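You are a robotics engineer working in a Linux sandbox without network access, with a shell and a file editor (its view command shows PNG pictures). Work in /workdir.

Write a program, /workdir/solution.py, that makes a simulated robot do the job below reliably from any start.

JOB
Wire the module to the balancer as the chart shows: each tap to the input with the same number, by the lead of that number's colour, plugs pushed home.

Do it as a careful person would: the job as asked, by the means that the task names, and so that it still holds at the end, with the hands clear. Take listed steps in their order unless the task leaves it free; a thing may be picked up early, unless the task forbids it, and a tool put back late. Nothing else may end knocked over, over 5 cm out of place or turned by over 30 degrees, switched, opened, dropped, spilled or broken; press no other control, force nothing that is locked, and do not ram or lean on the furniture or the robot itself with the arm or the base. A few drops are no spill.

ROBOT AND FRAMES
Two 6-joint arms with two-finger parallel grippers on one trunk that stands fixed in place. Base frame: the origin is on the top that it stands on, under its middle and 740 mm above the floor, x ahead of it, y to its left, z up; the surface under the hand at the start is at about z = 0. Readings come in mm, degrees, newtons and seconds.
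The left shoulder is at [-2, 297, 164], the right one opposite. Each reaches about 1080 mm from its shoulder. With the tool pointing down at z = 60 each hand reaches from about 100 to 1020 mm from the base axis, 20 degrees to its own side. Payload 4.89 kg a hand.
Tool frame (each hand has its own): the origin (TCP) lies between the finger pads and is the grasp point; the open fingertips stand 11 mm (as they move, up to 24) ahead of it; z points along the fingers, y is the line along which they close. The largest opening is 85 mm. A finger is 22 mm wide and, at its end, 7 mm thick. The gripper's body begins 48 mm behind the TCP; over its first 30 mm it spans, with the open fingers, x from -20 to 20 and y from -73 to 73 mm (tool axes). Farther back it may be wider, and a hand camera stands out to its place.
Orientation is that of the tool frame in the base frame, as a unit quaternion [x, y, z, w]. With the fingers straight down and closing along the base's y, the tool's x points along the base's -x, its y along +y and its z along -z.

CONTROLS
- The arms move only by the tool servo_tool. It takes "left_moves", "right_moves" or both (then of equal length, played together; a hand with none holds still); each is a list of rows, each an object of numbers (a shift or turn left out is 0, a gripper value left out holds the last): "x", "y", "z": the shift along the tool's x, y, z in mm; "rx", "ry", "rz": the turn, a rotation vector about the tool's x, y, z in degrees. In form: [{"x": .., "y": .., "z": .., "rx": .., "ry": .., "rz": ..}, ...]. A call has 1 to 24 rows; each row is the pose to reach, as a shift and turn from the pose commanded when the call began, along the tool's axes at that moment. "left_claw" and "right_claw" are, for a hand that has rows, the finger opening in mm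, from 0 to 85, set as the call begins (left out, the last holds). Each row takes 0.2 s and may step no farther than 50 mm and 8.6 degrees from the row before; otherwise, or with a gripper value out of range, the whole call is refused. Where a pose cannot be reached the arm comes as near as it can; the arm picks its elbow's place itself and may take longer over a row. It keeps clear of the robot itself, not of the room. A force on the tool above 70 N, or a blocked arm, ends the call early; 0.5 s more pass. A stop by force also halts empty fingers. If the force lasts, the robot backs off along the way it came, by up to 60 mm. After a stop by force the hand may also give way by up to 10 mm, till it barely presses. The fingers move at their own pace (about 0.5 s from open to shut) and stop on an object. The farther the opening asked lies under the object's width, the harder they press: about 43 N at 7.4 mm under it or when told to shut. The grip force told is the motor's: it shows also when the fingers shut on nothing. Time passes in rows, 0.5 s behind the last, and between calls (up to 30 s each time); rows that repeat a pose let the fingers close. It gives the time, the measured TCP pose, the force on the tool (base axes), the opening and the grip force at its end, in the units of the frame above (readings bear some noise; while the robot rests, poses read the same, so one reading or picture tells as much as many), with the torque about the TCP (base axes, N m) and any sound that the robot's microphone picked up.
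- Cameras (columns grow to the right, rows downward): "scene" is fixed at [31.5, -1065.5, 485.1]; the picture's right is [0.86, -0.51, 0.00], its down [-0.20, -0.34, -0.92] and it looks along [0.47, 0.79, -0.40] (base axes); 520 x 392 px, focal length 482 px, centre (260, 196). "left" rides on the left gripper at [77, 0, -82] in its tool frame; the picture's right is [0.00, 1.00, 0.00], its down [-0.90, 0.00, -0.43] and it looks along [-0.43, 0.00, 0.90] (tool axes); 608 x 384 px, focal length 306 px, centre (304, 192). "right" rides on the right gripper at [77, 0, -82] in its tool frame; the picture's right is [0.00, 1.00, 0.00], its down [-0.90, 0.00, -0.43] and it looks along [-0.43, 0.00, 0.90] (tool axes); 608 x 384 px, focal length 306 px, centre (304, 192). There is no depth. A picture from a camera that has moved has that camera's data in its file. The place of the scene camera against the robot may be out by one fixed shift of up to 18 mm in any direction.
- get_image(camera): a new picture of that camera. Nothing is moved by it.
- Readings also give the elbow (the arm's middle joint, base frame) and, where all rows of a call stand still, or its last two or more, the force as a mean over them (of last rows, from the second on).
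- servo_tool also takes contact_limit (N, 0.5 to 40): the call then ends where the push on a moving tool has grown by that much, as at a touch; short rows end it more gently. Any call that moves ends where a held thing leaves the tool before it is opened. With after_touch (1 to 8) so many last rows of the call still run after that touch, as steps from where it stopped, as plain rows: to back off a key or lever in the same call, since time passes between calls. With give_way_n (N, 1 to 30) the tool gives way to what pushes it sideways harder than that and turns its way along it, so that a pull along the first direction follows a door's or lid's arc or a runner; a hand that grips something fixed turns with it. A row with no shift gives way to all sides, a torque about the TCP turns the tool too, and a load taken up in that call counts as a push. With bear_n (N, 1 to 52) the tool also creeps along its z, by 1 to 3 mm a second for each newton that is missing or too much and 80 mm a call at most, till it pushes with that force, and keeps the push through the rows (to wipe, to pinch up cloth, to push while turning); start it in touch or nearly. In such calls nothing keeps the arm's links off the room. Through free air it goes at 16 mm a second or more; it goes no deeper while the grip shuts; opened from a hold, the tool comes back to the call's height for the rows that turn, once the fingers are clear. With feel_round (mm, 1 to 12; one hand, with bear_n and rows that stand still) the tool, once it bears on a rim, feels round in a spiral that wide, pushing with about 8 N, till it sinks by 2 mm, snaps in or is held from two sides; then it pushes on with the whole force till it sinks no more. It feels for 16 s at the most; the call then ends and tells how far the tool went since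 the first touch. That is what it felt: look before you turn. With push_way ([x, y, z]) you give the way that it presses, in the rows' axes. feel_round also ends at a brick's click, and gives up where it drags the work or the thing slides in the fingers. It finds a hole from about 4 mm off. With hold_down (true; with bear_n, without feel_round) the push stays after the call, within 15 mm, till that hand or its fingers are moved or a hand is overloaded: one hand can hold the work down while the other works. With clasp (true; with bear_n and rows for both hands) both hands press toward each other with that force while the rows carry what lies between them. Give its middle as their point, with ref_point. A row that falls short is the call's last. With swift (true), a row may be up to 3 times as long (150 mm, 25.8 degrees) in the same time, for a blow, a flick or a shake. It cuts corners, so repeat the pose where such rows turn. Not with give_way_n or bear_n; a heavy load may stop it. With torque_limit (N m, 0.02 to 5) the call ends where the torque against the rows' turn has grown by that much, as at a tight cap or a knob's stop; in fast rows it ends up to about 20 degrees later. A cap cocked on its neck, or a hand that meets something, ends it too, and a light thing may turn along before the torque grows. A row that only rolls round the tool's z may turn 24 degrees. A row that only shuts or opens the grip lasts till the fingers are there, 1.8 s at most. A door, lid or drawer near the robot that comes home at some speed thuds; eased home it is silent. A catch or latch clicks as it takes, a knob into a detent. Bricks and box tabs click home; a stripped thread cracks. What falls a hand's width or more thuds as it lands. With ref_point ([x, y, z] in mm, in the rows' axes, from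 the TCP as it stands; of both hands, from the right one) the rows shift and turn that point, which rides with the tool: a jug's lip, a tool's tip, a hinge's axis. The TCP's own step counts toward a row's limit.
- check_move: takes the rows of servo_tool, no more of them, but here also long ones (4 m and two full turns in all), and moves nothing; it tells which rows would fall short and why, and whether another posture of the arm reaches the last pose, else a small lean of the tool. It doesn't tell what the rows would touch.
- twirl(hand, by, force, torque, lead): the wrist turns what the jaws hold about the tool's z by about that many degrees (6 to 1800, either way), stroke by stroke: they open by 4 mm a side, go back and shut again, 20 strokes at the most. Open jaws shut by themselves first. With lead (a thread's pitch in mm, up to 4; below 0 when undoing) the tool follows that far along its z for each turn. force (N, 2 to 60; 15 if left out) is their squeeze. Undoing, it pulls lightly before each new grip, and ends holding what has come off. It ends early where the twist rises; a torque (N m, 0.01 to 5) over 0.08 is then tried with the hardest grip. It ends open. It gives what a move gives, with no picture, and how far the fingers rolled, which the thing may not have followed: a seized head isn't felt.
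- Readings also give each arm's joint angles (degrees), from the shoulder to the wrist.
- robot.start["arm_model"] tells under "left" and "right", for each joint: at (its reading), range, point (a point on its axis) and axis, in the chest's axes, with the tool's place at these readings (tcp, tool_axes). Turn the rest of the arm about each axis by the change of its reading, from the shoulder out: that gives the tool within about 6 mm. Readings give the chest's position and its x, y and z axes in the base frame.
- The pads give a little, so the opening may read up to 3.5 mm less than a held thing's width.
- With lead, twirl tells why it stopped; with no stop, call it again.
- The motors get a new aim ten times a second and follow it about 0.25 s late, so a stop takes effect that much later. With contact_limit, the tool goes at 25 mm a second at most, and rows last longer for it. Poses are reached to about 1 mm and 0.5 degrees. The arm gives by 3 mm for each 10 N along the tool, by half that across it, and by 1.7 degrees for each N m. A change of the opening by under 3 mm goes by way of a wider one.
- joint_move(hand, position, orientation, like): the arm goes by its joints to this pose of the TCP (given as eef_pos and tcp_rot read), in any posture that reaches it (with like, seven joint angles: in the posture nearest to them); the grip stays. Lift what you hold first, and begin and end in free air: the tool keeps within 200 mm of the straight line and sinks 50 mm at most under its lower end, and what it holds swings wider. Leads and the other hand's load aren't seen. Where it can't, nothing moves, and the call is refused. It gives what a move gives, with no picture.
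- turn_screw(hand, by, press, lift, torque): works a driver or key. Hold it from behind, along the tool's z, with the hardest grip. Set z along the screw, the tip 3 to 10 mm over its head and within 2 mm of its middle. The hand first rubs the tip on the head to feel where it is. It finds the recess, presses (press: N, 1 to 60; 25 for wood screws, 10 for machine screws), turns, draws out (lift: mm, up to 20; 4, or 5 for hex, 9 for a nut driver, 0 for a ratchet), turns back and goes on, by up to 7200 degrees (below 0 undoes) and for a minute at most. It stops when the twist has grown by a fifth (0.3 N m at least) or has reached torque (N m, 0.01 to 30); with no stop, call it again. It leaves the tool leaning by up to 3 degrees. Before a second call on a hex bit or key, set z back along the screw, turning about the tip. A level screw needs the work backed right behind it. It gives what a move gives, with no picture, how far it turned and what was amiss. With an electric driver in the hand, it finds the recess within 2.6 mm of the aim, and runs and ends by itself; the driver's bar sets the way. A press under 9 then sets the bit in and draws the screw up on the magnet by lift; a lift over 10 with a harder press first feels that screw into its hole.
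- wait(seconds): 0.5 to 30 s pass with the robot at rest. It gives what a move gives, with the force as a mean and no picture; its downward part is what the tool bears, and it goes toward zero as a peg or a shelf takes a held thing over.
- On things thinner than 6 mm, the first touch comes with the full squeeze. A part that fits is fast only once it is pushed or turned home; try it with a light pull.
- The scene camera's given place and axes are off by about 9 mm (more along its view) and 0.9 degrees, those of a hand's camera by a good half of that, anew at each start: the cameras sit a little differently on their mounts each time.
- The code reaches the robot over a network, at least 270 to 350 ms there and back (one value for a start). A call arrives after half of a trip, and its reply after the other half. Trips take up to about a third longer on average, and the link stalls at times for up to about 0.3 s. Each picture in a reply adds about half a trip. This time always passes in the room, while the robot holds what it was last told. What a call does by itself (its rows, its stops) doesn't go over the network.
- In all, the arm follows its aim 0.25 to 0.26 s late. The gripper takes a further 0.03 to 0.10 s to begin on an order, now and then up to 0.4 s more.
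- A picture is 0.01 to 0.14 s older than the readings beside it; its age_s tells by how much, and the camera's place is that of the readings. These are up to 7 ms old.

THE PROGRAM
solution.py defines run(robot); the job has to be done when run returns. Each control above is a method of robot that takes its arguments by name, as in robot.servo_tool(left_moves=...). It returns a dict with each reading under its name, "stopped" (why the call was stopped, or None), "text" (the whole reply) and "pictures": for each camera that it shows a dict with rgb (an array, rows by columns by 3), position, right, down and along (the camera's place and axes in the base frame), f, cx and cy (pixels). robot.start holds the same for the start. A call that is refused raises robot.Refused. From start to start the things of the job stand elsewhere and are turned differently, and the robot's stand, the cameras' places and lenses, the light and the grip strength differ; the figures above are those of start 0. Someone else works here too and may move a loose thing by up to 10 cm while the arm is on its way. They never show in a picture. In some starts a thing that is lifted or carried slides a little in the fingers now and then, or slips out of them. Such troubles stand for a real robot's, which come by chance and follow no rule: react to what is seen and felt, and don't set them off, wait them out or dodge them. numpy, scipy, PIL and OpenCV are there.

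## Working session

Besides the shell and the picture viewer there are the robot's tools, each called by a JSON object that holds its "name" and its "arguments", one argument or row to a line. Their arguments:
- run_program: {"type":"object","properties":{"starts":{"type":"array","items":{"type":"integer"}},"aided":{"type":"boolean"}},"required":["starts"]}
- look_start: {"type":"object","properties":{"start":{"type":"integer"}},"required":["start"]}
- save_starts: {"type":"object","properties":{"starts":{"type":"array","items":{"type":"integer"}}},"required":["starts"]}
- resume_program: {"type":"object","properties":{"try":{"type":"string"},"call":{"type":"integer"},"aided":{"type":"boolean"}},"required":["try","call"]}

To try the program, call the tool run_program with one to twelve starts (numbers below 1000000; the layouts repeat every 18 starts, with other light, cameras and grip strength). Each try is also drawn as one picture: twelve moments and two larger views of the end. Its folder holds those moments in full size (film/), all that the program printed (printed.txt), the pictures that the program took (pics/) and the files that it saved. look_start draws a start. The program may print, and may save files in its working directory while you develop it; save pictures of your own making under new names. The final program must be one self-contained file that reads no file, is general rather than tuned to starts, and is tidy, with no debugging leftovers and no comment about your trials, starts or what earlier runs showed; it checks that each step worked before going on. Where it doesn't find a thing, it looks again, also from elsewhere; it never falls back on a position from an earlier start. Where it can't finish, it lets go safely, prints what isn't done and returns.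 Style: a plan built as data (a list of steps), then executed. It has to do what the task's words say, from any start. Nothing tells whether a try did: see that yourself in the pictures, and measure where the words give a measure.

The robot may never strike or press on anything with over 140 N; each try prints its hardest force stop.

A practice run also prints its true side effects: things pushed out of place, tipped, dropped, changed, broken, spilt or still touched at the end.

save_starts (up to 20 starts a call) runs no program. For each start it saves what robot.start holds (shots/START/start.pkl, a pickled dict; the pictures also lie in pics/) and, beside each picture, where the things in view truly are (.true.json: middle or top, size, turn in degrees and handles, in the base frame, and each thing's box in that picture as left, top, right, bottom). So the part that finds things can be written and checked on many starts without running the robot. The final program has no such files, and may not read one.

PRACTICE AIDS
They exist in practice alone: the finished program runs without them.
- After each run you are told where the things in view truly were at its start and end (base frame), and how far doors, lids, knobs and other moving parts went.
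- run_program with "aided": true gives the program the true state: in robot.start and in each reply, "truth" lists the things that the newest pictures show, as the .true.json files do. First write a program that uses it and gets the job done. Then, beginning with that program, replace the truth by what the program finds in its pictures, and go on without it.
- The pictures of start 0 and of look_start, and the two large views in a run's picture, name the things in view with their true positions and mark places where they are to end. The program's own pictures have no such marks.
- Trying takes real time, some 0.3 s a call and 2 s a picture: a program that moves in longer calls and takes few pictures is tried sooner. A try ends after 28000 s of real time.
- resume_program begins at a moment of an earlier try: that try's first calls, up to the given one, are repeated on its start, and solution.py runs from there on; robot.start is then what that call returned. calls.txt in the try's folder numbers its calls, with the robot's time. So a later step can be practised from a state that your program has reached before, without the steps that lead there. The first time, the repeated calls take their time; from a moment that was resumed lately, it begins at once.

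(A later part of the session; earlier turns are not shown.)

```bash
cd /workdir; ls; wc -l src/*
```

```text
ba0.py
ba1.py
build.py
calib0.pkl
cur
cv.py
cw.py
dv.py
e1.py
e10.py
e11.py
e12.py
e13.py
e2.py
e3.py
e4.py
e5.py
e6.py
e7.py
e8.py
e9.py
ed.py
exp_base.py
fake.py
fits.pkl
hooks.py
hv.py
kin0.py
layouts.pkl
lg.py
lib.py
mont.py
pics
rect.py
runs
shots
snagposes.pkl
snags.pkl
solution.py
src
src_v1
src_v2
src_v3
src_v4
src_v5
src_v6
src_v7
src_v8
src_v9
start0
t1.py
t10.py
t11.py
t12.py
t13.py
t2.py
t20.py
t21.py
t22.py
t23.py
t24.py
t25.py
t26.py
t27.py
t28.py
t3.py
t30.py
t31.py
t32.py
t33.py
t34.py
t35.py
t36.py
t37.py
t38.py
t39.py
t4.py
t40.py
t41.py
t42.py
t43.py
t44.py
t45.py
t4b.py
t5.py
t6.py
t7.py
t8.py
t9.py
v
vs.py
vv.py
   287 src/p1_body.py
   261 src/p2_rig.py
   174 src/p3_view.py
   107 src/p4_paint.py
   314 src/p5_bench.py
   181 src/p6_plug.py
   197 src/p7_grasp.py
   457 src/p8_hands.py
   333 src/p9_job.py
  2311 total
```

```bash
cd /workdir; cat src/p8_*.py
```

```text
# ---------------------------------------------------------------- handling

PUSH_LIMIT, HOVER, RELEASE, WELCOME = 22.0, 66.0, 20.5, 30.0
HOME_WITHIN, INSERT_TRIES = 1.0, 5
SEAT_YAWS = (0, -12, 12, -35, 35, -60, 60, -90, 90, -120, 120, -145, 145, -168, 168, 180)
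PULL_LENGTH, HARDEST_PULL = 50.0, 40.0
Seat = namedtuple("Seat", "cost yaw winding")
Tug = namedtuple("Tug", "way twist")


def mountings(T, kind, strip, tug):
    """Ways to swing a plug whose lead is pinched in the strip round the end of its boot, till it is in line with the tug.

    It may roll between the fingers.  Gives costs and paths, as if it did not roll; the cheapest first."""
    root, boot, hinge, ways = carry(T, BOOT_END), T[:3, 0], np.eye(3)[1 if kind == "sides" else 2], []
    goal = carry(strip.T, np.clip(carry(inverse(strip.T), root), [-14, -80, 6], [14, 80, 99]))
    axis, angle = np.cross(boot, -tug.way), max(np.degrees(np.arccos(-boot @ tug.way)) - 10, 0)
    for twist, rolled in itertools.product(range(-90, 91, 45), (0, 0.25, 0.5, 0.75, 1, 1.25)):
        roll = -rolled * angle * (unit(axis) @ T[:3, :3] @ hinge)
        shares = [(k / 7 * (1 + 0.12 * rolled), 0) for k in range(1, 8)] + [(1, k / 4) for k in range(1, 5)]
        stops = [pose(goal, turn(axis, part * angle) @ turn(boot, share * twist)) @ pose(-root) @ T
                 @ pose(axes=turn(hinge, part * roll)) for part, share in shares]
        path = [T for A, B in itertools.pairwise([T] + stops) for T in straight(A, B, 3)]
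        ways.append((0.03 * abs(abs(twist) - tug.twist) + 0.06 * abs(roll), np.array(path)))
    return sorted(ways, key=lambda way: way[0])


class Hold:
    """A plug in a hand.  It keeps count of how far the plug's turns wind its lead round it, for a lead
    that is wound by over half a turn gets under the plug and keeps it from going home."""

    def __init__(self, hand, kind, tool, T, course):
        self.hand, self.kind, self.tool, self.course = hand, kind, tool, course
        self.grip = inverse(tool) @ T
        if kind in PINCHED:
            middle, pin = PINCHED[kind].mean(axis=0), self.grip[:3, 2]
            boot = np.cross([0, np.sign(self.grip[1, 1]), 0], pin) if kind == "top" else self.grip[:3, 0]
            squared = frame(pin * [1, 0, 1], boot)
            self.grip = pose(carry(self.grip, middle) * [1, 0, 1] - squared @ middle, squared)

    def hang(self):
        """How much lead there is between the fingers and the plug."""
        return distance(self.grip[:3, 3], UP * TIP) if self.kind == "lead" else 0.0

    def winding(self, tools):
        """The winding in degrees with the hand at these poses; at 0 the boot points to the lead's far end."""
        (far_end, start, bend), first, plugs = self.course, self.tool @ self.grip, tools @ self.grip
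        swing = wrist_yaw(self.hand, tools) - wrist_yaw(self.hand, self.tool)
        turned = swing + wrapped(heading(plugs) - heading(first) - swing)
        circled = wrapped(bearing(far_end - plugs[..., :3, 3]) - bearing(far_end - first[:3, 3]))
        return bend + wrapped(heading(first) - start) + turned - circled

    def passed(self, tool, taking):
        """The other hand's hold once it has taken the plug over; the poses are of this hand and of that."""
        T = tool @ self.grip
        course = Course(self.course.far_end, heading(T), self.winding(tool)[0])
        return Hold(OTHER[self.hand], "top", taking, T, course)

    def best_seat(self, seats, shunned=()):
        """Of these yaws and tool poses, the one with the lead little wound and the boot toward the other box."""
        yaws, windings = seats[0], self.winding(seats[1])
        costs = np.minimum(np.abs(yaws), 90) / 18 + np.maximum(np.abs(windings) - 100, 0) / 12
        costs += sum(12 * (np.abs(windings - winding) < 65) for winding in shunned)
        return min(map(Seat, costs, yaws, windings))

    def passing_cost(self, tool, grip, seats):
        """What it costs to seat the plug if the other hand takes it over with this grip."""
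        return self.passed(tool, tool @ self.grip @ grip).best_seat(seats).cost + 2.0 * (grip[0, 0] > 0)

    def offers(self, headings, slopes):
        """Axes of the plug that show its back to the other hand."""
        upright = frame(UP, self.grip[2, :3]).T
        return [frame(turn(UP, 90 * SIDE[self.hand] + by) @ turn([0, 1, 0], slope) @ [1, 0, 0], -UP) @ upright
                for by in headings for slope in slopes]

    def fitting(self, takers, spare):
        """Those of the other hand's grips that leave this much room between the two hands."""
        giving, T = posture(self.hand, self.tool, 22), self.tool @ self.grip
        return [(grip, seats) for grip, seats in takers
                if hands_gap(giving, posture(OTHER[self.hand], T @ grip, WELCOME))[0] > spare]


class Handler:
    """Takes, passes, carries and seats one plug at a time."""

    def __init__(self, rig, bench):
        self.rig, self.bench = rig, bench
        self.hold = self.colour = None

    # -------- taking and letting go

    def plug(self):
        return self.rig.at[self.hold.hand] @ self.hold.grip

    def shut(self, hand, kind):
        low, high = WIDTHS[kind]
        return low < self.rig.claw(hand, SHUT_TO.get(kind, 0)) < high

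    def holds(self):
        low, high = WIDTHS[self.hold.kind]
        return max(low - 0.5, 0.5) < self.rig.opening[self.hold.hand] < high + 1

    def check_hold(self):
        if not self.holds():
            raise Trouble(f"the plug slipped in the {self.hold.hand} hand")

    def nudge(self, by, step=STEP_MM, **options):
        hand = self.hold.hand
        return self.rig.line(hand, shifted(self.rig.aim[hand], by), step, **options)

    def approach(self, hand, goal, slack):
        """Move in along the fingers, gently.  False if something was in the way."""
        rig = self.rig
        if rig.settle(hand, backed(goal, 16), 0.8, 7):
            for _ in range(2):
                short = (goal[:3, 3] - rig.at[hand][:3, 3]) @ goal[:3, 2]
                if short < 0.6 or not rig.line(hand, backed(rig.aim[hand], -short), 3.5, contact_limit=6):
                    break
        return distance(rig.at[hand][:3, 3], goal[:3, 3]) < slack

    def withdraw(self, hand, opening, by=55):
        self.rig.claw(hand, opening)
        self.rig.line(hand, backed(self.rig.aim[hand], by), 25)

    def seize(self, grasp, T, colour, course, anchor):
        """Close the fingers on the plug; anchor is where the other end of its lead is held fast, if it is."""
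        rig, hand = self.rig, grasp.hand
        rig.park(OTHER[hand], [grasp.T, backed(grasp.T, 48)])
        rig.travel(hand, backed(grasp.T, 48), grasp.opening)
        if not self.approach(hand, grasp.T, 3.5 if grasp.kind == "pin" else 6):
            self.withdraw(hand, grasp.opening)
            raise Trouble("the fingers met something on the way in")
        tool = rig.at[hand]
        if not self.shut(hand, grasp.kind):
            width = rig.opening[hand]
            self.withdraw(hand, max(grasp.opening, width + 5))
            raise Trouble(f"the fingers shut to {width} mm")
        self.hold, self.colour = Hold(hand, grasp.kind, tool, T, course), colour
        hang = self.hold.hang()
        rig.loads[hand] = Load(np.clip(hang, 25, 60), anchor, LEASH - 0.5 * hang)

    def lift(self):
        pin = self.plug()[:3, 2]
        risen = self.nudge(32 * (-pin if pin[2] < -0.9 and self.hold.kind == "top" else UP), 8, contact_limit=PUSH_LIMIT)
        self.check_hold()
        if not risen and self.rig.stopped:
            raise Trouble("the plug does not come up")

    def carry_to(self, goal):
        self.rig.travel(self.hold.hand, goal)
        self.check_hold()

    def measure(self, views):
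        """Find anew how the plug sits in the fingers."""
        hold = self.hold
        grip, quality = fit_held(views, self.colour, self.rig.at[hold.hand], hold.grip, hold.kind)
        if quality < 0.2 and hold.kind == "pin":
            raise Trouble("the plug is not seen in the hand")
        if quality > 0.1:
            hold.grip = grip

    def let_go(self, opening):
        hold, self.hold = self.hold, None
        del self.rig.loads[hold.hand]
        self.withdraw(hold.hand, max(opening, OPENINGS.get(hold.kind, 0)))

    def put_down(self, place, toward):
        """Lay the held plug on the mat at this place, with its lead running toward that point if the arm allows."""
        rig, hold = self.rig, self.hold
        hand, grip, hang, axes = hold.hand, hold.grip, hold.hang(), rig.aim[hold.hand][:3, :3]
        if hold.kind == "top":
            axes = turn(np.cross(UP, self.plug()[:3, 0]) @ axes[:, 1] * axes[:, 1], 35) @ axes
        elif hold.kind in FACES:
            axes = turn(np.cross(axes[:, 2], -UP), np.degrees(np.arccos(-axes[2, 2]))) @ axes
        opening = OPENINGS.get(hold.kind, 25)
        points = np.vstack([finger_points(opening)] + [carry(grip, OUTLINE)] * (hold.kind != "lead"))
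        height = 3 + 5 * (hold.kind == "lead") - (points @ axes[2]).min()
        options = []
        for yaw in range(-150, 181, 30):
            turned = turn(UP, yaw) @ axes
            run = unit(turned @ (UP * TIP - grip[:3, 3] if hang else grip[:3, 0]) * [1, 1, 0])
            tool = pose((place - turned @ grip[:3, 3]) * [1, 1, 0] + UP * height, turned)
            above = shifted(tool, UP * max(70, hang + 20) - run * max(hang - 45, 0))
            if rig.gap(hand, [tool, above], opening, 2).min() > 0:
                cost = 0.003 * abs(yaw) + 0.008 * abs(hold.winding(tool)[0]) - run @ unit((toward - place) * [1, 1, 0])
                options.append((cost, tool, above))
        for _, tool, above in sorted(options, key=lambda option: option[0]):
            with contextlib.suppress(NoWay):
                rig.park(OTHER[hand], [tool, above])
                self.carry_to(above)
                rig.line(hand, tool, 5, contact_limit=6)
                return self.let_go(25)
        raise NoWay("there is no way to lay the plug down")

    def give_up(self):
        """Lower whatever is held till it rests on something, and let it go."""
        rig, hand = self.rig, self.hold.hand
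        if rig.opening[hand] > 0.5:
            other = rig.standing(OTHER[hand])
            way = [shifted(rig.aim[hand], UP * -by) for by in range(0, 300, 5)]
            way = list(itertools.takewhile(lambda T: rig.gap(hand, T, 25, 6, other)[0] > 0, way))
            if way:
                rig.play({hand: way}, contact_limit=5)
        self.let_go(25)

    # -------- plugs that are stuck

    def tow(self, stuck, side):
        """Walk the held plug outward, so that the lead drags its other plug from where it is stuck into the open."""
        x, y = self.bench.rows["balancer"][:2]
        places = np.mgrid[-100:451:50, 250:701:50, 110:111].reshape(3, -1).T * [1, side, 1] + [x, y, 0]
        dragged = places + unit(stuck - places) * np.minimum(np.linalg.norm(stuck - places, axis=1), LEASH)[:, None]
        order = np.argsort(np.linalg.norm(dragged - [x + 95, y + side * 280, 0], axis=1))
        for place, yaw in itertools.product(places[order[:40]], (0, -45, 45)):
            with contextlib.suppress(NoWay):
                return self.carry_to(pose(place, turn(UP, yaw) @ self.rig.aim[self.hold.hand][:3, :3]))

    def mounting(self, hand, kind, grip, ways):
        """Of these ways to swing a plug, the first that the hand can follow with this grip: its cost and the hand's poses."""
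        def clear(poses):
            gaps = [self.rig.gap(hand, moved, OPENINGS[kind], -1) for moved in (poses, poses @ pose([0, 0, -50]))]
            return (np.minimum(*gaps) > 0) & (poses[:, 2, 2] < -0.4)

        ends = np.array([poses[-1] for _, poses in ways]) @ inverse(grip)
        for k in np.flatnonzero(clear(ends) & clear(pose(UP * PULL_LENGTH) @ ends))[:8]:
            path = ways[k][1] @ inverse(grip)
            if clear(path[2::2]).all():
                return ways[k][0], list(path)
        return 30.0, []

    def comes_up(self, way, limit):
        """Whether the held plug can be lifted with less than this force; if not it is put back."""
        rig, hand = self.rig, self.hold.hand
        start = rig.aim[hand]
        risen = self.nudge(way * PULL_LENGTH, 2.2, contact_limit=limit) and np.linalg.norm(rig.force[hand]) < 7
        if self.holds() and not risen:
            rig.line(hand, start, 10)
        return risen and self.holds()

    def work_free(self, strip, tug):
        """Draw the held plug's lead out of the strip that pinches it: straight up, with the plug above the pinch."""
        rig, hold = self.rig, self.hold
        ways = mountings(rig.aim[hold.hand] @ hold.grip, hold.kind, strip, tug)
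        path = self.mounting(hold.hand, hold.kind, hold.grip, ways)[1]
        rig.play({hold.hand: [rig.aim[hold.hand]] + path}, contact_limit=30)
        return self.holds() and self.comes_up(tug.way, HARDEST_PULL)

    # -------- passing from hand to hand

    def seats(self, hand, grip, socket):
        """The yaws at which this hand can seat a plug that it holds like this, and its poses there; or None."""
        yaws = np.array([yaw for yaw in SEAT_YAWS if self.bench.boot_has_room(socket, yaw)])
        tools = np.array([self.bench.seated(socket, yaw) for yaw in yaws]) @ inverse(grip)
        clear = np.all([self.rig.gap(hand, pose(UP * by) @ tools, RELEASE, 1) > 0 for by in (0, HOVER)], axis=0)
        return (yaws[clear], tools[clear]) if clear.any() else None

    def takers(self, hand, socket):
        """The grips from behind (tool in the plug's frame) with which this hand can seat the plug, with their seats."""
        ways = [(grip, self.seats(hand, inverse(grip), socket)) for grip in top_grips()]
        return [(grip, seats) for grip, seats in ways if seats is not None]

    def prospect(self, hold, socket, takers):
        """What it would cost to seat a plug from this hold; None if it would have to be laid down first."""
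        if hold.kind == "top":
            seats = self.seats(hold.hand, hold.grip, socket)
            return seats and hold.best_seat(seats).cost
        takers = hold.fitting(takers, 2) if hold.kind == "pin" else []
        if not takers:
            return None
        place = (hold.tool[:3, 3] + self.bench.seated(socket)[:3, 3]) / 2 * [1, 1, 0] + UP * 185
        tools = np.array([pose(place, axes) for axes in hold.offers((-30, 30), (45,))]) @ inverse(hold.grip)
        return min([hold.passing_cost(tool, *taker) for tool in tools[solve_arm(hold.hand, tools)[1] > 0]
                    for taker in takers], default=5.0)

    def meetings(self, socket):
        """Poses of the plug in the air at which the other hand can take it over, and its grips; the best first."""
        rig, hold = self.rig, self.hold
        giver, taker, anchor = hold.hand, OTHER[hold.hand], rig.loads[hold.hand].anchor
        target, here = self.bench.seated(socket)[:3, 3], self.plug()[:3, 3]
        places = np.mgrid[20:171:75, -300:301:60, 140:231:45].reshape(3, -1).T + self.bench.rows["balancer"] * [1, 1, 0]
        cost = np.linalg.norm(places - here, axis=1) + np.linalg.norm(places - target, axis=1) + 0.6 * places[:, 2]
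        cost += 2 * np.maximum((places[:, 1] - target[1]) * np.sign(target[1] - here[1]), 0)
        usable = np.min([space.gap(places) for space in rig.loose], axis=0) > 55
        if anchor is not None:
            usable &= np.linalg.norm(places - anchor, axis=1) < LEASH - 45
        found, takers = [], hold.fitting(self.takers(taker, socket), 0)
        offers, wrist = hold.offers(range(-60, 61, 20), (35, 45, 55)), rig.standing(giver).joints[0, 5]
        for k in [k for k in np.argsort(cost) if usable[k] and takers]:
            poses = np.array([pose(places[k], axes) for axes in offers])
            tools = poses @ inverse(hold.grip)
            giving, leaving = posture(giver, tools, 22), rig.gap(giver, tools @ pose([0, 0, -70]), 22)
            gaps = np.minimum(rig.gap(giver, tools, 22, 15), leaving)
            costs = cost[k] + 0.2 * np.abs(giving.joints[:, 5] - wrist) + 100 * np.abs(poses[:, 2, 2] + 0.707)
            for grip, seats in takers:
                room = np.min([gaps] + [rig.gap(taker, poses @ backed(grip, by), WELCOME, 15, giving) for by in (0, 75)], axis=0)
                options = [(costs[n] - 8 * min(room[n], 12) + 40 * hold.passing_cost(tools[n], grip, seats), poses[n], grip)
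                           for n in np.flatnonzero(room > 0)]
                found += sorted(options, key=lambda option: option[0])[:1]
            if len(found) >= 12:
                break
        return [option[1:] for option in sorted(found, key=lambda option: option[0])]

    def hand_over(self, socket):
        """Pass the plug, held by its pin, to the other hand, which takes it from behind."""
        tried = []
        for _ in range(6):
            for meeting, grip in self.meetings(socket):
                if all(distance(meeting[:3, 3], place) > 1 for place in tried):
                    tried.append(meeting[:3, 3])
                    with contextlib.suppress(NoWay):
                        self.carry_to(meeting @ inverse(self.hold.grip))
                        return self.receive(socket, grip)
                    break
        raise Trouble("the plug could not be handed over")

    def receive(self, socket, grip):
        rig, bench, hold = self.rig, self.bench, self.hold
        giver, taker = hold.hand, OTHER[hold.hand]
        views, takers, giving = [bench.look(giver)], self.takers(taker, socket), rig.standing(giver)
        for _ in range(3):
            standby = backed(self.plug() @ grip, 70)
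            rig.travel(taker, standby, WELCOME)
            views.append(bench.look(taker))
            self.measure(views)
            T = self.plug()
            grips = [(hold.passing_cost(rig.at[giver], way, seats) + 0.03 * angle_between(T @ way, standby), way)
                     for way, seats in takers
                     if rig.gap(taker, [T @ backed(way, by) for by in (0, 35, 70)], WELCOME, 5, giving).min() > -3]
            if not grips:
                raise NoWay("the other hand cannot reach the plug")
            grip = min(grips, key=lambda option: option[0])[1]
            if angle_between(T @ grip, standby) < 20:
                break
        else:
            rig.travel(taker, backed(T @ grip, 70), WELCOME)
        rig.line(taker, backed(T @ grip, 40), 20)
        reached = self.approach(taker, T @ grip, 5)
        taken = hold.passed(rig.at[giver], rig.at[taker])
        if not (reached and self.shut(taker, "top")):
            self.withdraw(taker, WELCOME, 70)
            self.check_hold()
            raise NoWay("the other hand did not get hold of the plug")
        self.hold, rig.loads[taker] = taken, rig.loads.pop(giver)
        self.withdraw(giver, 22, 70)
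        self.check_hold()

    # -------- seating

    def height(self, home):
        return self.plug()[2, 3] - home[2, 3]

    def over(self, home, height):
        """The tool pose that holds the plug at this height above its home."""
        return shifted(home @ inverse(self.hold.grip), UP * height)

    def inspect(self, socket):
        """Measure the grip, with the hand's own camera and from the side.  Gives the row of sockets as seen, or None."""
        bench, hand, T = self.bench, self.hold.hand, self.plug()
        views = [bench.look(hand)]
        with contextlib.suppress(Trouble):
            views.append(bench.near_look(OTHER[hand], carry(T, [0, 0, 25]),
                                         lambda ways: 80 * np.minimum(np.abs(ways @ T[:3, 1]), 0.78), 200.0))
        rows = [bench.row_seen(view, socket.box) for view in views]
        row = next((row for row in rows if row is not None), None)
        for view, own in zip(views, rows):
            if own is not None:
                view.move(bench.seated(socket, 0, row)[:3, 3] - bench.seated(socket, 0, own)[:3, 3])
        self.measure(views)
        if socket.box == "module":
            bench.follow_module(views)
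        return row

    def gauge(self, socket, home):
        """Touch the box beside the socket with the pin, to learn just how far it stands out.  False if it is held up."""
        rig, hold = self.rig, self.hold
        beside = shifted(self.over(home, PIN_LENGTH + 5), -10 * self.bench.seated(socket)[:3, 0])
        if rig.gap(hold.hand, self.over(home, 0), RELEASE, -9, rig.standing(OTHER[hold.hand]))[0] < 0:
            rig.park(OTHER[hold.hand], [self.over(home, 0)])
        if not rig.line(hold.hand, beside, contact_limit=CARRY_LIMIT):
            return False
        self.nudge(UP * -11, 1.5, contact_limit=5)
        error = self.height(home) - PIN_LENGTH
        if rig.stopped and -3 < error < 4:
            hold.grip = inverse(rig.at[hold.hand]) @ shifted(self.plug(), UP * -error)
        self.nudge(UP * 4)
        return True

    def push_in(self, home):
        """Lower the pin into the socket and push; if it binds, let the plug right itself and push again."""
        rig, hand = self.rig, self.hold.hand
        if not rig.settle(hand, self.over(home, PIN_LENGTH + 3), 0.55, CARRY_LIMIT):
            return
        self.nudge(UP * -10.5, 2, contact_limit=6)
        if self.height(home) > PIN_LENGTH - 4:
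            self.nudge(UP * 2)
            rig.play({hand: [rig.aim[hand]] * 2}, bear_n=16, feel_round=4, push_way=list(-rig.aim[hand][2, :3]))
        if self.height(home) < PIN_LENGTH - 4:
            self.nudge(UP * -(self.height(home) + 10), 3, contact_limit=PUSH_LIMIT)
        if 3.3 < self.height(home) < 9:
            rig.claw(hand, 17)
            rig.claw(hand, 0)
            self.nudge(UP * -(self.height(home) + 10), 3, contact_limit=PUSH_LIMIT)
        self.check_hold()

    def brush(self, socket, home):
        """Draw the plug out and sweep round the socket with its pin, to push aside a lead that lies there."""
        rig, hand = self.rig, self.hold.hand
        self.nudge(UP * (PIN_LENGTH + 5 - self.height(home)), 4)
        if rig.settle(hand, self.over(home, PIN_LENGTH + 1.2), 0.55, CARRY_LIMIT):
            middle, axes = rig.aim[hand], self.bench.seated(socket)[:3, :3]
            spiral = [shifted(middle, axes @ (turn(UP, 30 * k)[0] * [14, 8, 0]) * min(k / 8, 1)) for k in range(1, 22)]
            rig.play({hand: spiral + [middle]}, contact_limit=6)

    def insert(self, socket):
        """Carry the plug, held from behind, to its socket and push it home.  If a lead gets under it, it is
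        drawn out and tried at another yaw; in the end it is left standing in the socket as far as it goes."""
        rig, bench, hold, shunned = self.rig, self.bench, self.hold, []
        for tries_left in range(INSERT_TRIES)[::-1]:
            seats = self.seats(hold.hand, hold.grip, socket)
            if seats is None:
                raise Trouble(f"the {hold.hand} hand cannot reach the socket")
            seat = hold.best_seat(seats, shunned)
            home = bench.seated(socket, seat.yaw)
            rig.park(OTHER[hold.hand], [self.over(home, 0), self.over(home, 80)])
            self.carry_to(self.over(home, HOVER))
            home = bench.seated(socket, seat.yaw, self.inspect(socket))
            if distance(home[:2, 3], self.plug()[:2, 3]) > 25:
                continue
            if self.gauge(socket, home):
                self.push_in(home)
            if HOME_WITHIN < self.height(home) < 5:
                if shunned:
                    self.brush(socket, home)
                    self.push_in(home)
                shunned.append(seat.winding)
            if self.height(home) < (HOME_WITHIN if tries_left else 9):
                return self.let_go(RELEASE)
            self.nudge(UP * (HOVER - self.height(home)), 6)
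            self.check_hold()
        raise Trouble("the plug does not go in")

    def press(self, socket):
        """Push on the back of the plug in this socket with shut fingers.  Gives its height above its home."""
        rig, home = self.rig, self.bench.seated(socket)
        for hand, side in itertools.product(hands_for(home[:3, 3]), (-1, 1)):
            tool = reaching(carry(home, -UP * BODY[2]), -UP, side * home[:3, 0], 0)
            if rig.gap(hand, [tool, backed(tool, 40)], 0, 1).min() > 0:
                rig.park(OTHER[hand], [tool, backed(tool, 40)])
                rig.travel(hand, backed(tool, 40), 0)
                rig.settle(hand, backed(tool, 18), 1.2, PUSH_LIMIT)
                rig.line(hand, backed(tool, -11), 3, contact_limit=PUSH_LIMIT)
                height = rig.at[hand][2, 3] - tool[2, 3]
                rig.line(hand, backed(tool, 50), 25)
                return height
        raise Trouble("no hand can press the plug")
```

```bash
cd /workdir; cat src/p9_*.py
```

```text
# ---------------------------------------------------------------- the job

ORDER = (4, 3, 2, 1, 5, 6, 7, 8)
ROUNDS, MOST_TUGS = 4, 20
TUGS = ((0, 0, 0), (0, 0, 0), (0, 0, 90))
Step = namedtuple("Step", "title action arguments tries")
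Find = namedtuple("Find", "point socket mate anchor")


class Lead:
    """One lead: its sockets, its colour, and what has been tried on it."""

    def __init__(self, number, colour):
        self.sockets, self.colour = [Socket(box, number) for box in SOCKET_TOP], colour
        self.side = 1 if number < 4 else -1
        self.failures, self.places, self.hints = [], [], []
        self.stuck, self.pinched, self.pinched_at, self.tugs = None, False, None, 0

    def next_tug(self, strip, point):
        """How to pull next on its plug at this point, if it is pinched in the strip."""
        outward, along, twist = TUGS[self.tugs % len(TUGS)]
        return Tug(unit(strip.T[:3, :3] @ [outward * np.sign(carry(inverse(strip.T), point)[0]), along, 1]), twist)

    def setbacks(self, point):
        """The tool poses that have failed on the plug at this point."""
        return [tool for place, tool in self.failures if distance(place, point) < 25]

    def repeats(self, point, grasp):
        """How often much the same grasp has failed on the plug at this point."""
        return sum(distance(grasp.T[:3, 3], tool[:3, 3]) < 10 and angle_between(grasp.T, tool) < 20
                   for tool in self.setbacks(point))


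class Job:
    def __init__(self, robot):
        self.rig = Rig(robot)
        self.bench = Bench(self.rig)
        self.handler = Handler(self.rig, self.bench)
        self.leads, self.views, self.verified = [], [], set()

    def find_boxes(self):
        if not self.bench.tables:
            self.bench.find_boxes()

    def read_chart(self):
        if not self.bench.tables:
            raise Trouble("the boxes have not been found")
        if not self.leads:
            self.leads = [Lead(number, colour) for number, colour in enumerate(self.bench.read_chart())]

    def open_sockets(self, lead):
        return [socket for socket in lead.sockets if socket not in self.bench.plugged]

    def place(self, socket):
        return self.bench.seated(socket)[:3, 3]

    def loose(self, point):
        return all(distance(point, self.place(socket)) > 18 for socket in self.bench.plugged)

    def standing(self, point, slack):
        """Whether a plug with its middle here stands in a hole or a socket."""
        holes = np.vstack([self.bench.holes()] + [self.bench.sockets(box) for box in SOCKET_TOP])
        return np.linalg.norm(holes + UP * BODY[2] - point, axis=1).min() < slack

    def surveys(self, lead):
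        """Sets of pictures in which the lead's plugs may show: first its side of the bench, then farther afield."""
        bench, (x, y) = self.bench, self.bench.rows["balancer"][:2]
        for side, eyes in ((lead.side, [(70, 260, 0), (260, 260, 8)]), (lead.side, [(90, 60, 0), (250, 60, 5), (-20, 100, -12)]),
                           (lead.side, [(-10, 330, -15), (130, 470, 0), (300, 420, 15)]), (-lead.side, [(70, 260, 0), (260, 260, 8)])):
            poses = [looking(np.array([x + ahead, y + side * aside, 390]), lean) for ahead, aside, lean in eyes]
            for hand in HANDS[::side]:
                self.rig.park(OTHER[hand], poses)
                self.views = bench.try_looks(hand, poses)
                if self.views:
                    yield self.views
                    break

    def candidates(self, lead, views):
        """Places where a loose plug of this lead seems to be, the one to take first at the front."""
        bench, sockets = self.bench, self.open_sockets(lead)
        points = lead.hints + bench.standing_spots(views, lead.colour)
        points += [spot for spot, _ in bench.spots(views, lead.colour)
                   if self.loose(spot) and all(distance(spot, point) > 35 for point in points)]
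        if len(sockets) == 1:
            anchor = self.place(next(socket for socket in lead.sockets if socket not in sockets))
            return [Find(point, sockets[0], anchor, anchor) for point in points if distance(point, anchor) < LEASH + 70][:4]
        options = []
        for rank, point in enumerate(points[:4]):
            other = points[0 if rank else min(1, len(points) - 1)]
            mate = None if other is point else other
            anchor = mate if self.standing(other, 14) else None
            cramped = min(thing.gap(point) for thing in bench.things()[:2]) < 60 or self.strip_beside(point) is not None
            cost = 400 * len(lead.setbacks(point)) + 1000 * (rank > 1) - 150 * self.standing(point, 14) - 200 * cramped
            cost -= 300 * (rank < len(lead.hints))
            pulls = [max(distance(other, self.place(socket)) - 270, 0) * (1 if anchor is None else 5)
                     + 0.3 * abs(point[0] - self.place(socket)[0]) - 1000 * (distance(point, self.place(socket)) < 14)
                     for socket in sockets]
            options.append((cost + min(pulls), Find(point, sockets[np.argmin(pulls)], mate, anchor)))
        return [find for _, find in sorted(options, key=lambda option: option[0])]

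    def study(self, lead, point):
        """Look closely at a place.  Gives the pose of the lead's plug there and the pictures, or None."""
        bench, views, standing = self.bench, [], self.standing(point, 1)
        for count in range(1, 6):
            views.append(bench.close_look(point, views))
            if count > 1 and not standing:
                spots = [spot for spot, _ in bench.spots(views, lead.colour, 2)
                         if distance(spot[:2], point[:2]) < 60 and self.loose(spot)]
                if not spots and count > 2:
                    return None
                point = spots[0] if spots else point
            if count > 2:
                holes = np.vstack([bench.holes()] + [self.place(socket) - UP * BODY[2] for socket in self.open_sockets(lead)])
                fit = fit_plug(views, lead.colour, point, bench.things(), bench.strips(), holes)
                quality = fit.quality + 0.28 * (self.standing(fit.T[:3, 3], 4) and fit.T[2, 2] < -0.95)
                if quality < 0.4 or not self.loose(fit.T[:3, 3]):
                    return None
                if quality > 0.5 and (fit.lead > 0.025 or count == 5):
                    return fit.T, views
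        return None

    def finds(self, lead):
        """Places worth a close look, survey after survey; a plug that is known to be stuck comes last."""
        seen, stuck = [], []
        for count, views in enumerate(self.surveys(lead)):
            if count == 0:
                self.bench.follow_module(views)
            for find in self.candidates(lead, views):
                if all(distance(find.point, point) > 20 for point in seen):
                    seen.append(find.point)
                    if lead.stuck is not None and distance(find.point, lead.stuck) < 40:
                        stuck.append(find)
                    else:
                        yield find
        yield from stuck

    def locate(self, lead):
        """Find a loose plug of the lead.  Gives its pose, the close pictures of it, and what was found from afar."""
        for find in self.finds(lead):
            with contextlib.suppress(Trouble):
                found = self.study(lead, find.point)
                if found is not None:
                    return *found, find
        self.call_for_tow(lead, np.mean([self.place(socket) for socket in lead.sockets], axis=0) * [1, 1, 0])
        raise Trouble("no loose plug of it was found")

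    def call_for_tow(self, lead, point):
        """Have the lead's other plug taken next, out of its socket if need be, to drag this one into the open."""
        lead.stuck = point
        for socket in lead.sockets:
            if self.bench.plugged.pop(socket, None):
                lead.hints = [self.place(socket)]

    def choose(self, lead, T, views, find):
        """The best grasp, the lead's course, and whether the plug can go to the socket without being laid down."""
        handler, point, best = self.handler, T[:3, 3], (-np.inf, None, None, False)
        in_reach = find.anchor is None or distance(find.anchor, self.place(find.socket) + UP * 70) < LEASH
        takers = {hand: handler.takers(OTHER[hand], find.socket) for hand in HANDS}
        for reach, leaning, most in ((60, False, 80), (120, True, 300)):
            points, own = clutter(views, T, lead.colour, reach)
            course = lead_course(T, points[own], find.mate)
            for grasp in rank_grasps(self.rig, T, grasp_options(T, points[own], leaning), points, own, most):
                if grasp.merit <= best[0]:
                    break
                hold = Hold(grasp.hand, grasp.kind, grasp.T, T, course)
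                seating = handler.prospect(hold, find.socket, takers[grasp.hand]) if in_reach else None
                if seating is None:
                    cost = 9 * (grasp.kind in PINCHED)
                else:
                    cost = 0.7 * min(seating, 9) + 3 * len(lead.setbacks(point))
                option = (grasp.merit - cost - 3 * lead.repeats(point, grasp), grasp, course, seating is not None)
                best = max(best, option, key=lambda option: option[0])
            if best[0] > -11:
                break
        return best[1:]

    @contextlib.contextmanager
    def attempt(self, lead, point, grasp):
        """If what follows goes wrong, note the grasp as a failure and lay the plug down if it is still held."""
        try:
            yield
        except Trouble:
            lead.failures.append((point, grasp.T))
            if self.handler.hold is not None and self.handler.holds():
                with contextlib.suppress(Trouble):
                    self.lay_down(lead, point)
            raise

    def connect(self, lead, T, views, find):
        """Take a loose plug of the lead and seat it or, if it lies badly, lay it down in a better place."""
        handler, point = self.handler, T[:3, 3]
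        grasp, course, direct = self.choose(lead, T, views, find)
        if grasp is None or len(lead.setbacks(point)) % 4 == 3:
            lead.failures.append((point, T))
            if not lead.pinched:
                self.call_for_tow(lead, point)
            raise Trouble("its plug cannot be taken where it lies")
        towing = lead.stuck is not None and distance(lead.stuck, point) > 40 and len(self.open_sockets(lead)) == 2
        with self.attempt(lead, point, grasp):
            handler.seize(grasp, T, lead.colour, course, None if towing else find.anchor)
            handler.lift()
            if towing:
                handler.tow(lead.stuck, lead.side)
            lead.stuck = None
            if not direct:
                return self.lay_down(lead, point)
            if grasp.kind == "pin":
                handler.hand_over(find.socket)
            handler.insert(find.socket)
            self.bench.plugged[find.socket], lead.pinched = lead.colour, False

    def lay_down(self, lead, origin):
        handler, hand = self.handler, self.handler.hold.hand
        load = self.rig.loads[hand]
        for place in self.bench.free_places(self.views, lead.colour, origin, load, hand, lead.places + [origin]):
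            with contextlib.suppress(NoWay):
                handler.put_down(place, origin if load.anchor is None else load.anchor)
                lead.places.append(place)
                lead.hints = [place + UP * 4]
                return
        raise Trouble("there is no place to lay the plug down")

    def strip_beside(self, point, within=18):
        """The strip on or against which a plug with its middle here lies, if any."""
        strip = min(self.bench.strips(), key=lambda strip: strip.gap(point))
        return strip if strip.gap(point) < within and not self.standing(point, 5) else None

    def pinched_pose(self, lead, T):
        """The plug's pose with its boot in a strip, if it seems to point there or the plug has not come away; or None."""
        strip, suspect = self.strip_beside(T[:3, 3], 18 + 12 * lead.pinched), lead.pinched or lead.setbacks(T[:3, 3])
        if strip is not None:
            for within, roll in itertools.product((1, 12)[:1 + lead.pinched], LOOK_ALIKE_TURNS[:4 if suspect else 1]):
                if strip.gap(carry(T @ roll, BOOT_END)) < within:
                    return T @ roll
        return None

    def freeing_grasp(self, lead, T, strip, tug, points, own):
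        """The firmest grasp with which the plug can be swung up onto the strip, or None."""
        best, ways = (-np.inf, None), {kind: mountings(T, kind, strip, tug) for kind in FACES}
        for grasp in rank_grasps(self.rig, T, freeing_options(T), points, own)[:120]:
            merit = grasp.merit - 5 * lead.repeats(T[:3, 3], grasp)
            if merit - ways[grasp.kind][0][0] > best[0] + 0.5:
                merit -= self.handler.mounting(grasp.hand, grasp.kind, inverse(grasp.T) @ T, ways[grasp.kind])[0]
                best = max(best, (merit, grasp), key=lambda option: option[0])
        return best[1]

    def free(self, lead, T, views, find):
        """Try to work a pinched lead loose, and lay its plug down."""
        handler, point = self.handler, T[:3, 3]
        strip, (points, own) = self.strip_beside(point, np.inf), clutter(views, T, lead.colour, 60)
        tug = lead.next_tug(strip, lead.pinched_at)
        grasp = self.freeing_grasp(lead, T, strip, tug, points, own)
        lead.tugs += 1
        if grasp is None:
            return self.connect(lead, T, views, find)
        with self.attempt(lead, point, grasp):
            handler.seize(grasp, T, lead.colour, lead_course(T, points[own], find.mate), find.anchor)
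            if handler.comes_up(UP, 7) or handler.holds() and handler.work_free(strip, tug):
                lead.pinched = False
                return self.lay_down(lead, point)
            handler.let_go(25)
            lead.failures.append((point, grasp.T))

    def wire(self, number, hard_cases):
        """Seat both plugs of a lead.  One that is pinched in a strip is a hard case, left till the strips are clear."""
        if not self.leads:
            raise Trouble("the chart has not been read")
        lead = self.leads[number - 1]
        for _ in range(8):
            if not self.open_sockets(lead) or lead.pinched and not (hard_cases and lead.tugs < MOST_TUGS):
                return
            T, views, find = self.locate(lead)
            self.verified = {socket for socket in self.verified if abs(socket.number - number + 1) > 1}
            pinched = self.pinched_pose(lead, T)
            if pinched is None:
                lead.hints = []
                self.connect(lead, T, views, find)
            else:
                lead.pinched_at = lead.pinched_at if lead.pinched else T[:3, 3]
                lead.pinched, lead.hints = True, [T[:3, 3]]
                if hard_cases:
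                    self.free(lead, pinched, views, find)
        if self.open_sockets(lead):
            raise Trouble("its plug does not come to lie well")

    def check(self):
        """Press on the seated plugs; one that is missing or not home counts as loose again."""
        sockets = sorted(set(self.bench.plugged) - self.verified)
        if sockets:
            self.bench.find_module_again()
        for socket in sockets:
            height = self.handler.press(socket)
            if -3.5 < height < HOME_WITHIN:
                self.verified.add(socket)
            else:
                del self.bench.plugged[socket]
                self.leads[socket.number].hints += [self.place(socket)] * bool(height > 0)

    def retire(self):
        for hand in HANDS:
            self.rig.travel(hand, PARKING[hand][0], 85)

    def undone(self):
        if not self.leads:
            return ["all of the wiring"]
        return [f"{lead.colour} lead to the {socket.box}" for lead in self.leads for socket in self.open_sockets(lead)]

    def execute(self, step):
        for _ in range(step.tries):
            try:
                return step.action(self, *step.arguments)
            except Trouble as trouble:
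                print(f"{step.title}: {trouble}")
                if self.handler.hold is not None:
                    with contextlib.suppress(Trouble):
                        self.handler.give_up()


def run(robot):
    plan = [Step("find the boxes", Job.find_boxes, (), 2), Step("read the chart", Job.read_chart, (), 2)]
    plan += [Step(f"wire lead {number}", Job.wire, (number, hard_cases), 5)
             for hard_cases in (False, True) for number in ORDER]
    plan += [Step("press every plug home", Job.check, (), 2), Step("clear the hands", Job.retire, (), 3)]
    job = Job(robot)
    for _ in range(ROUNDS):
        for step in plan:
            job.execute(step)
        if not job.undone():
            print("All eight leads are wired.")
            return
    print("Not done:", ", ".join(job.undone()))
```

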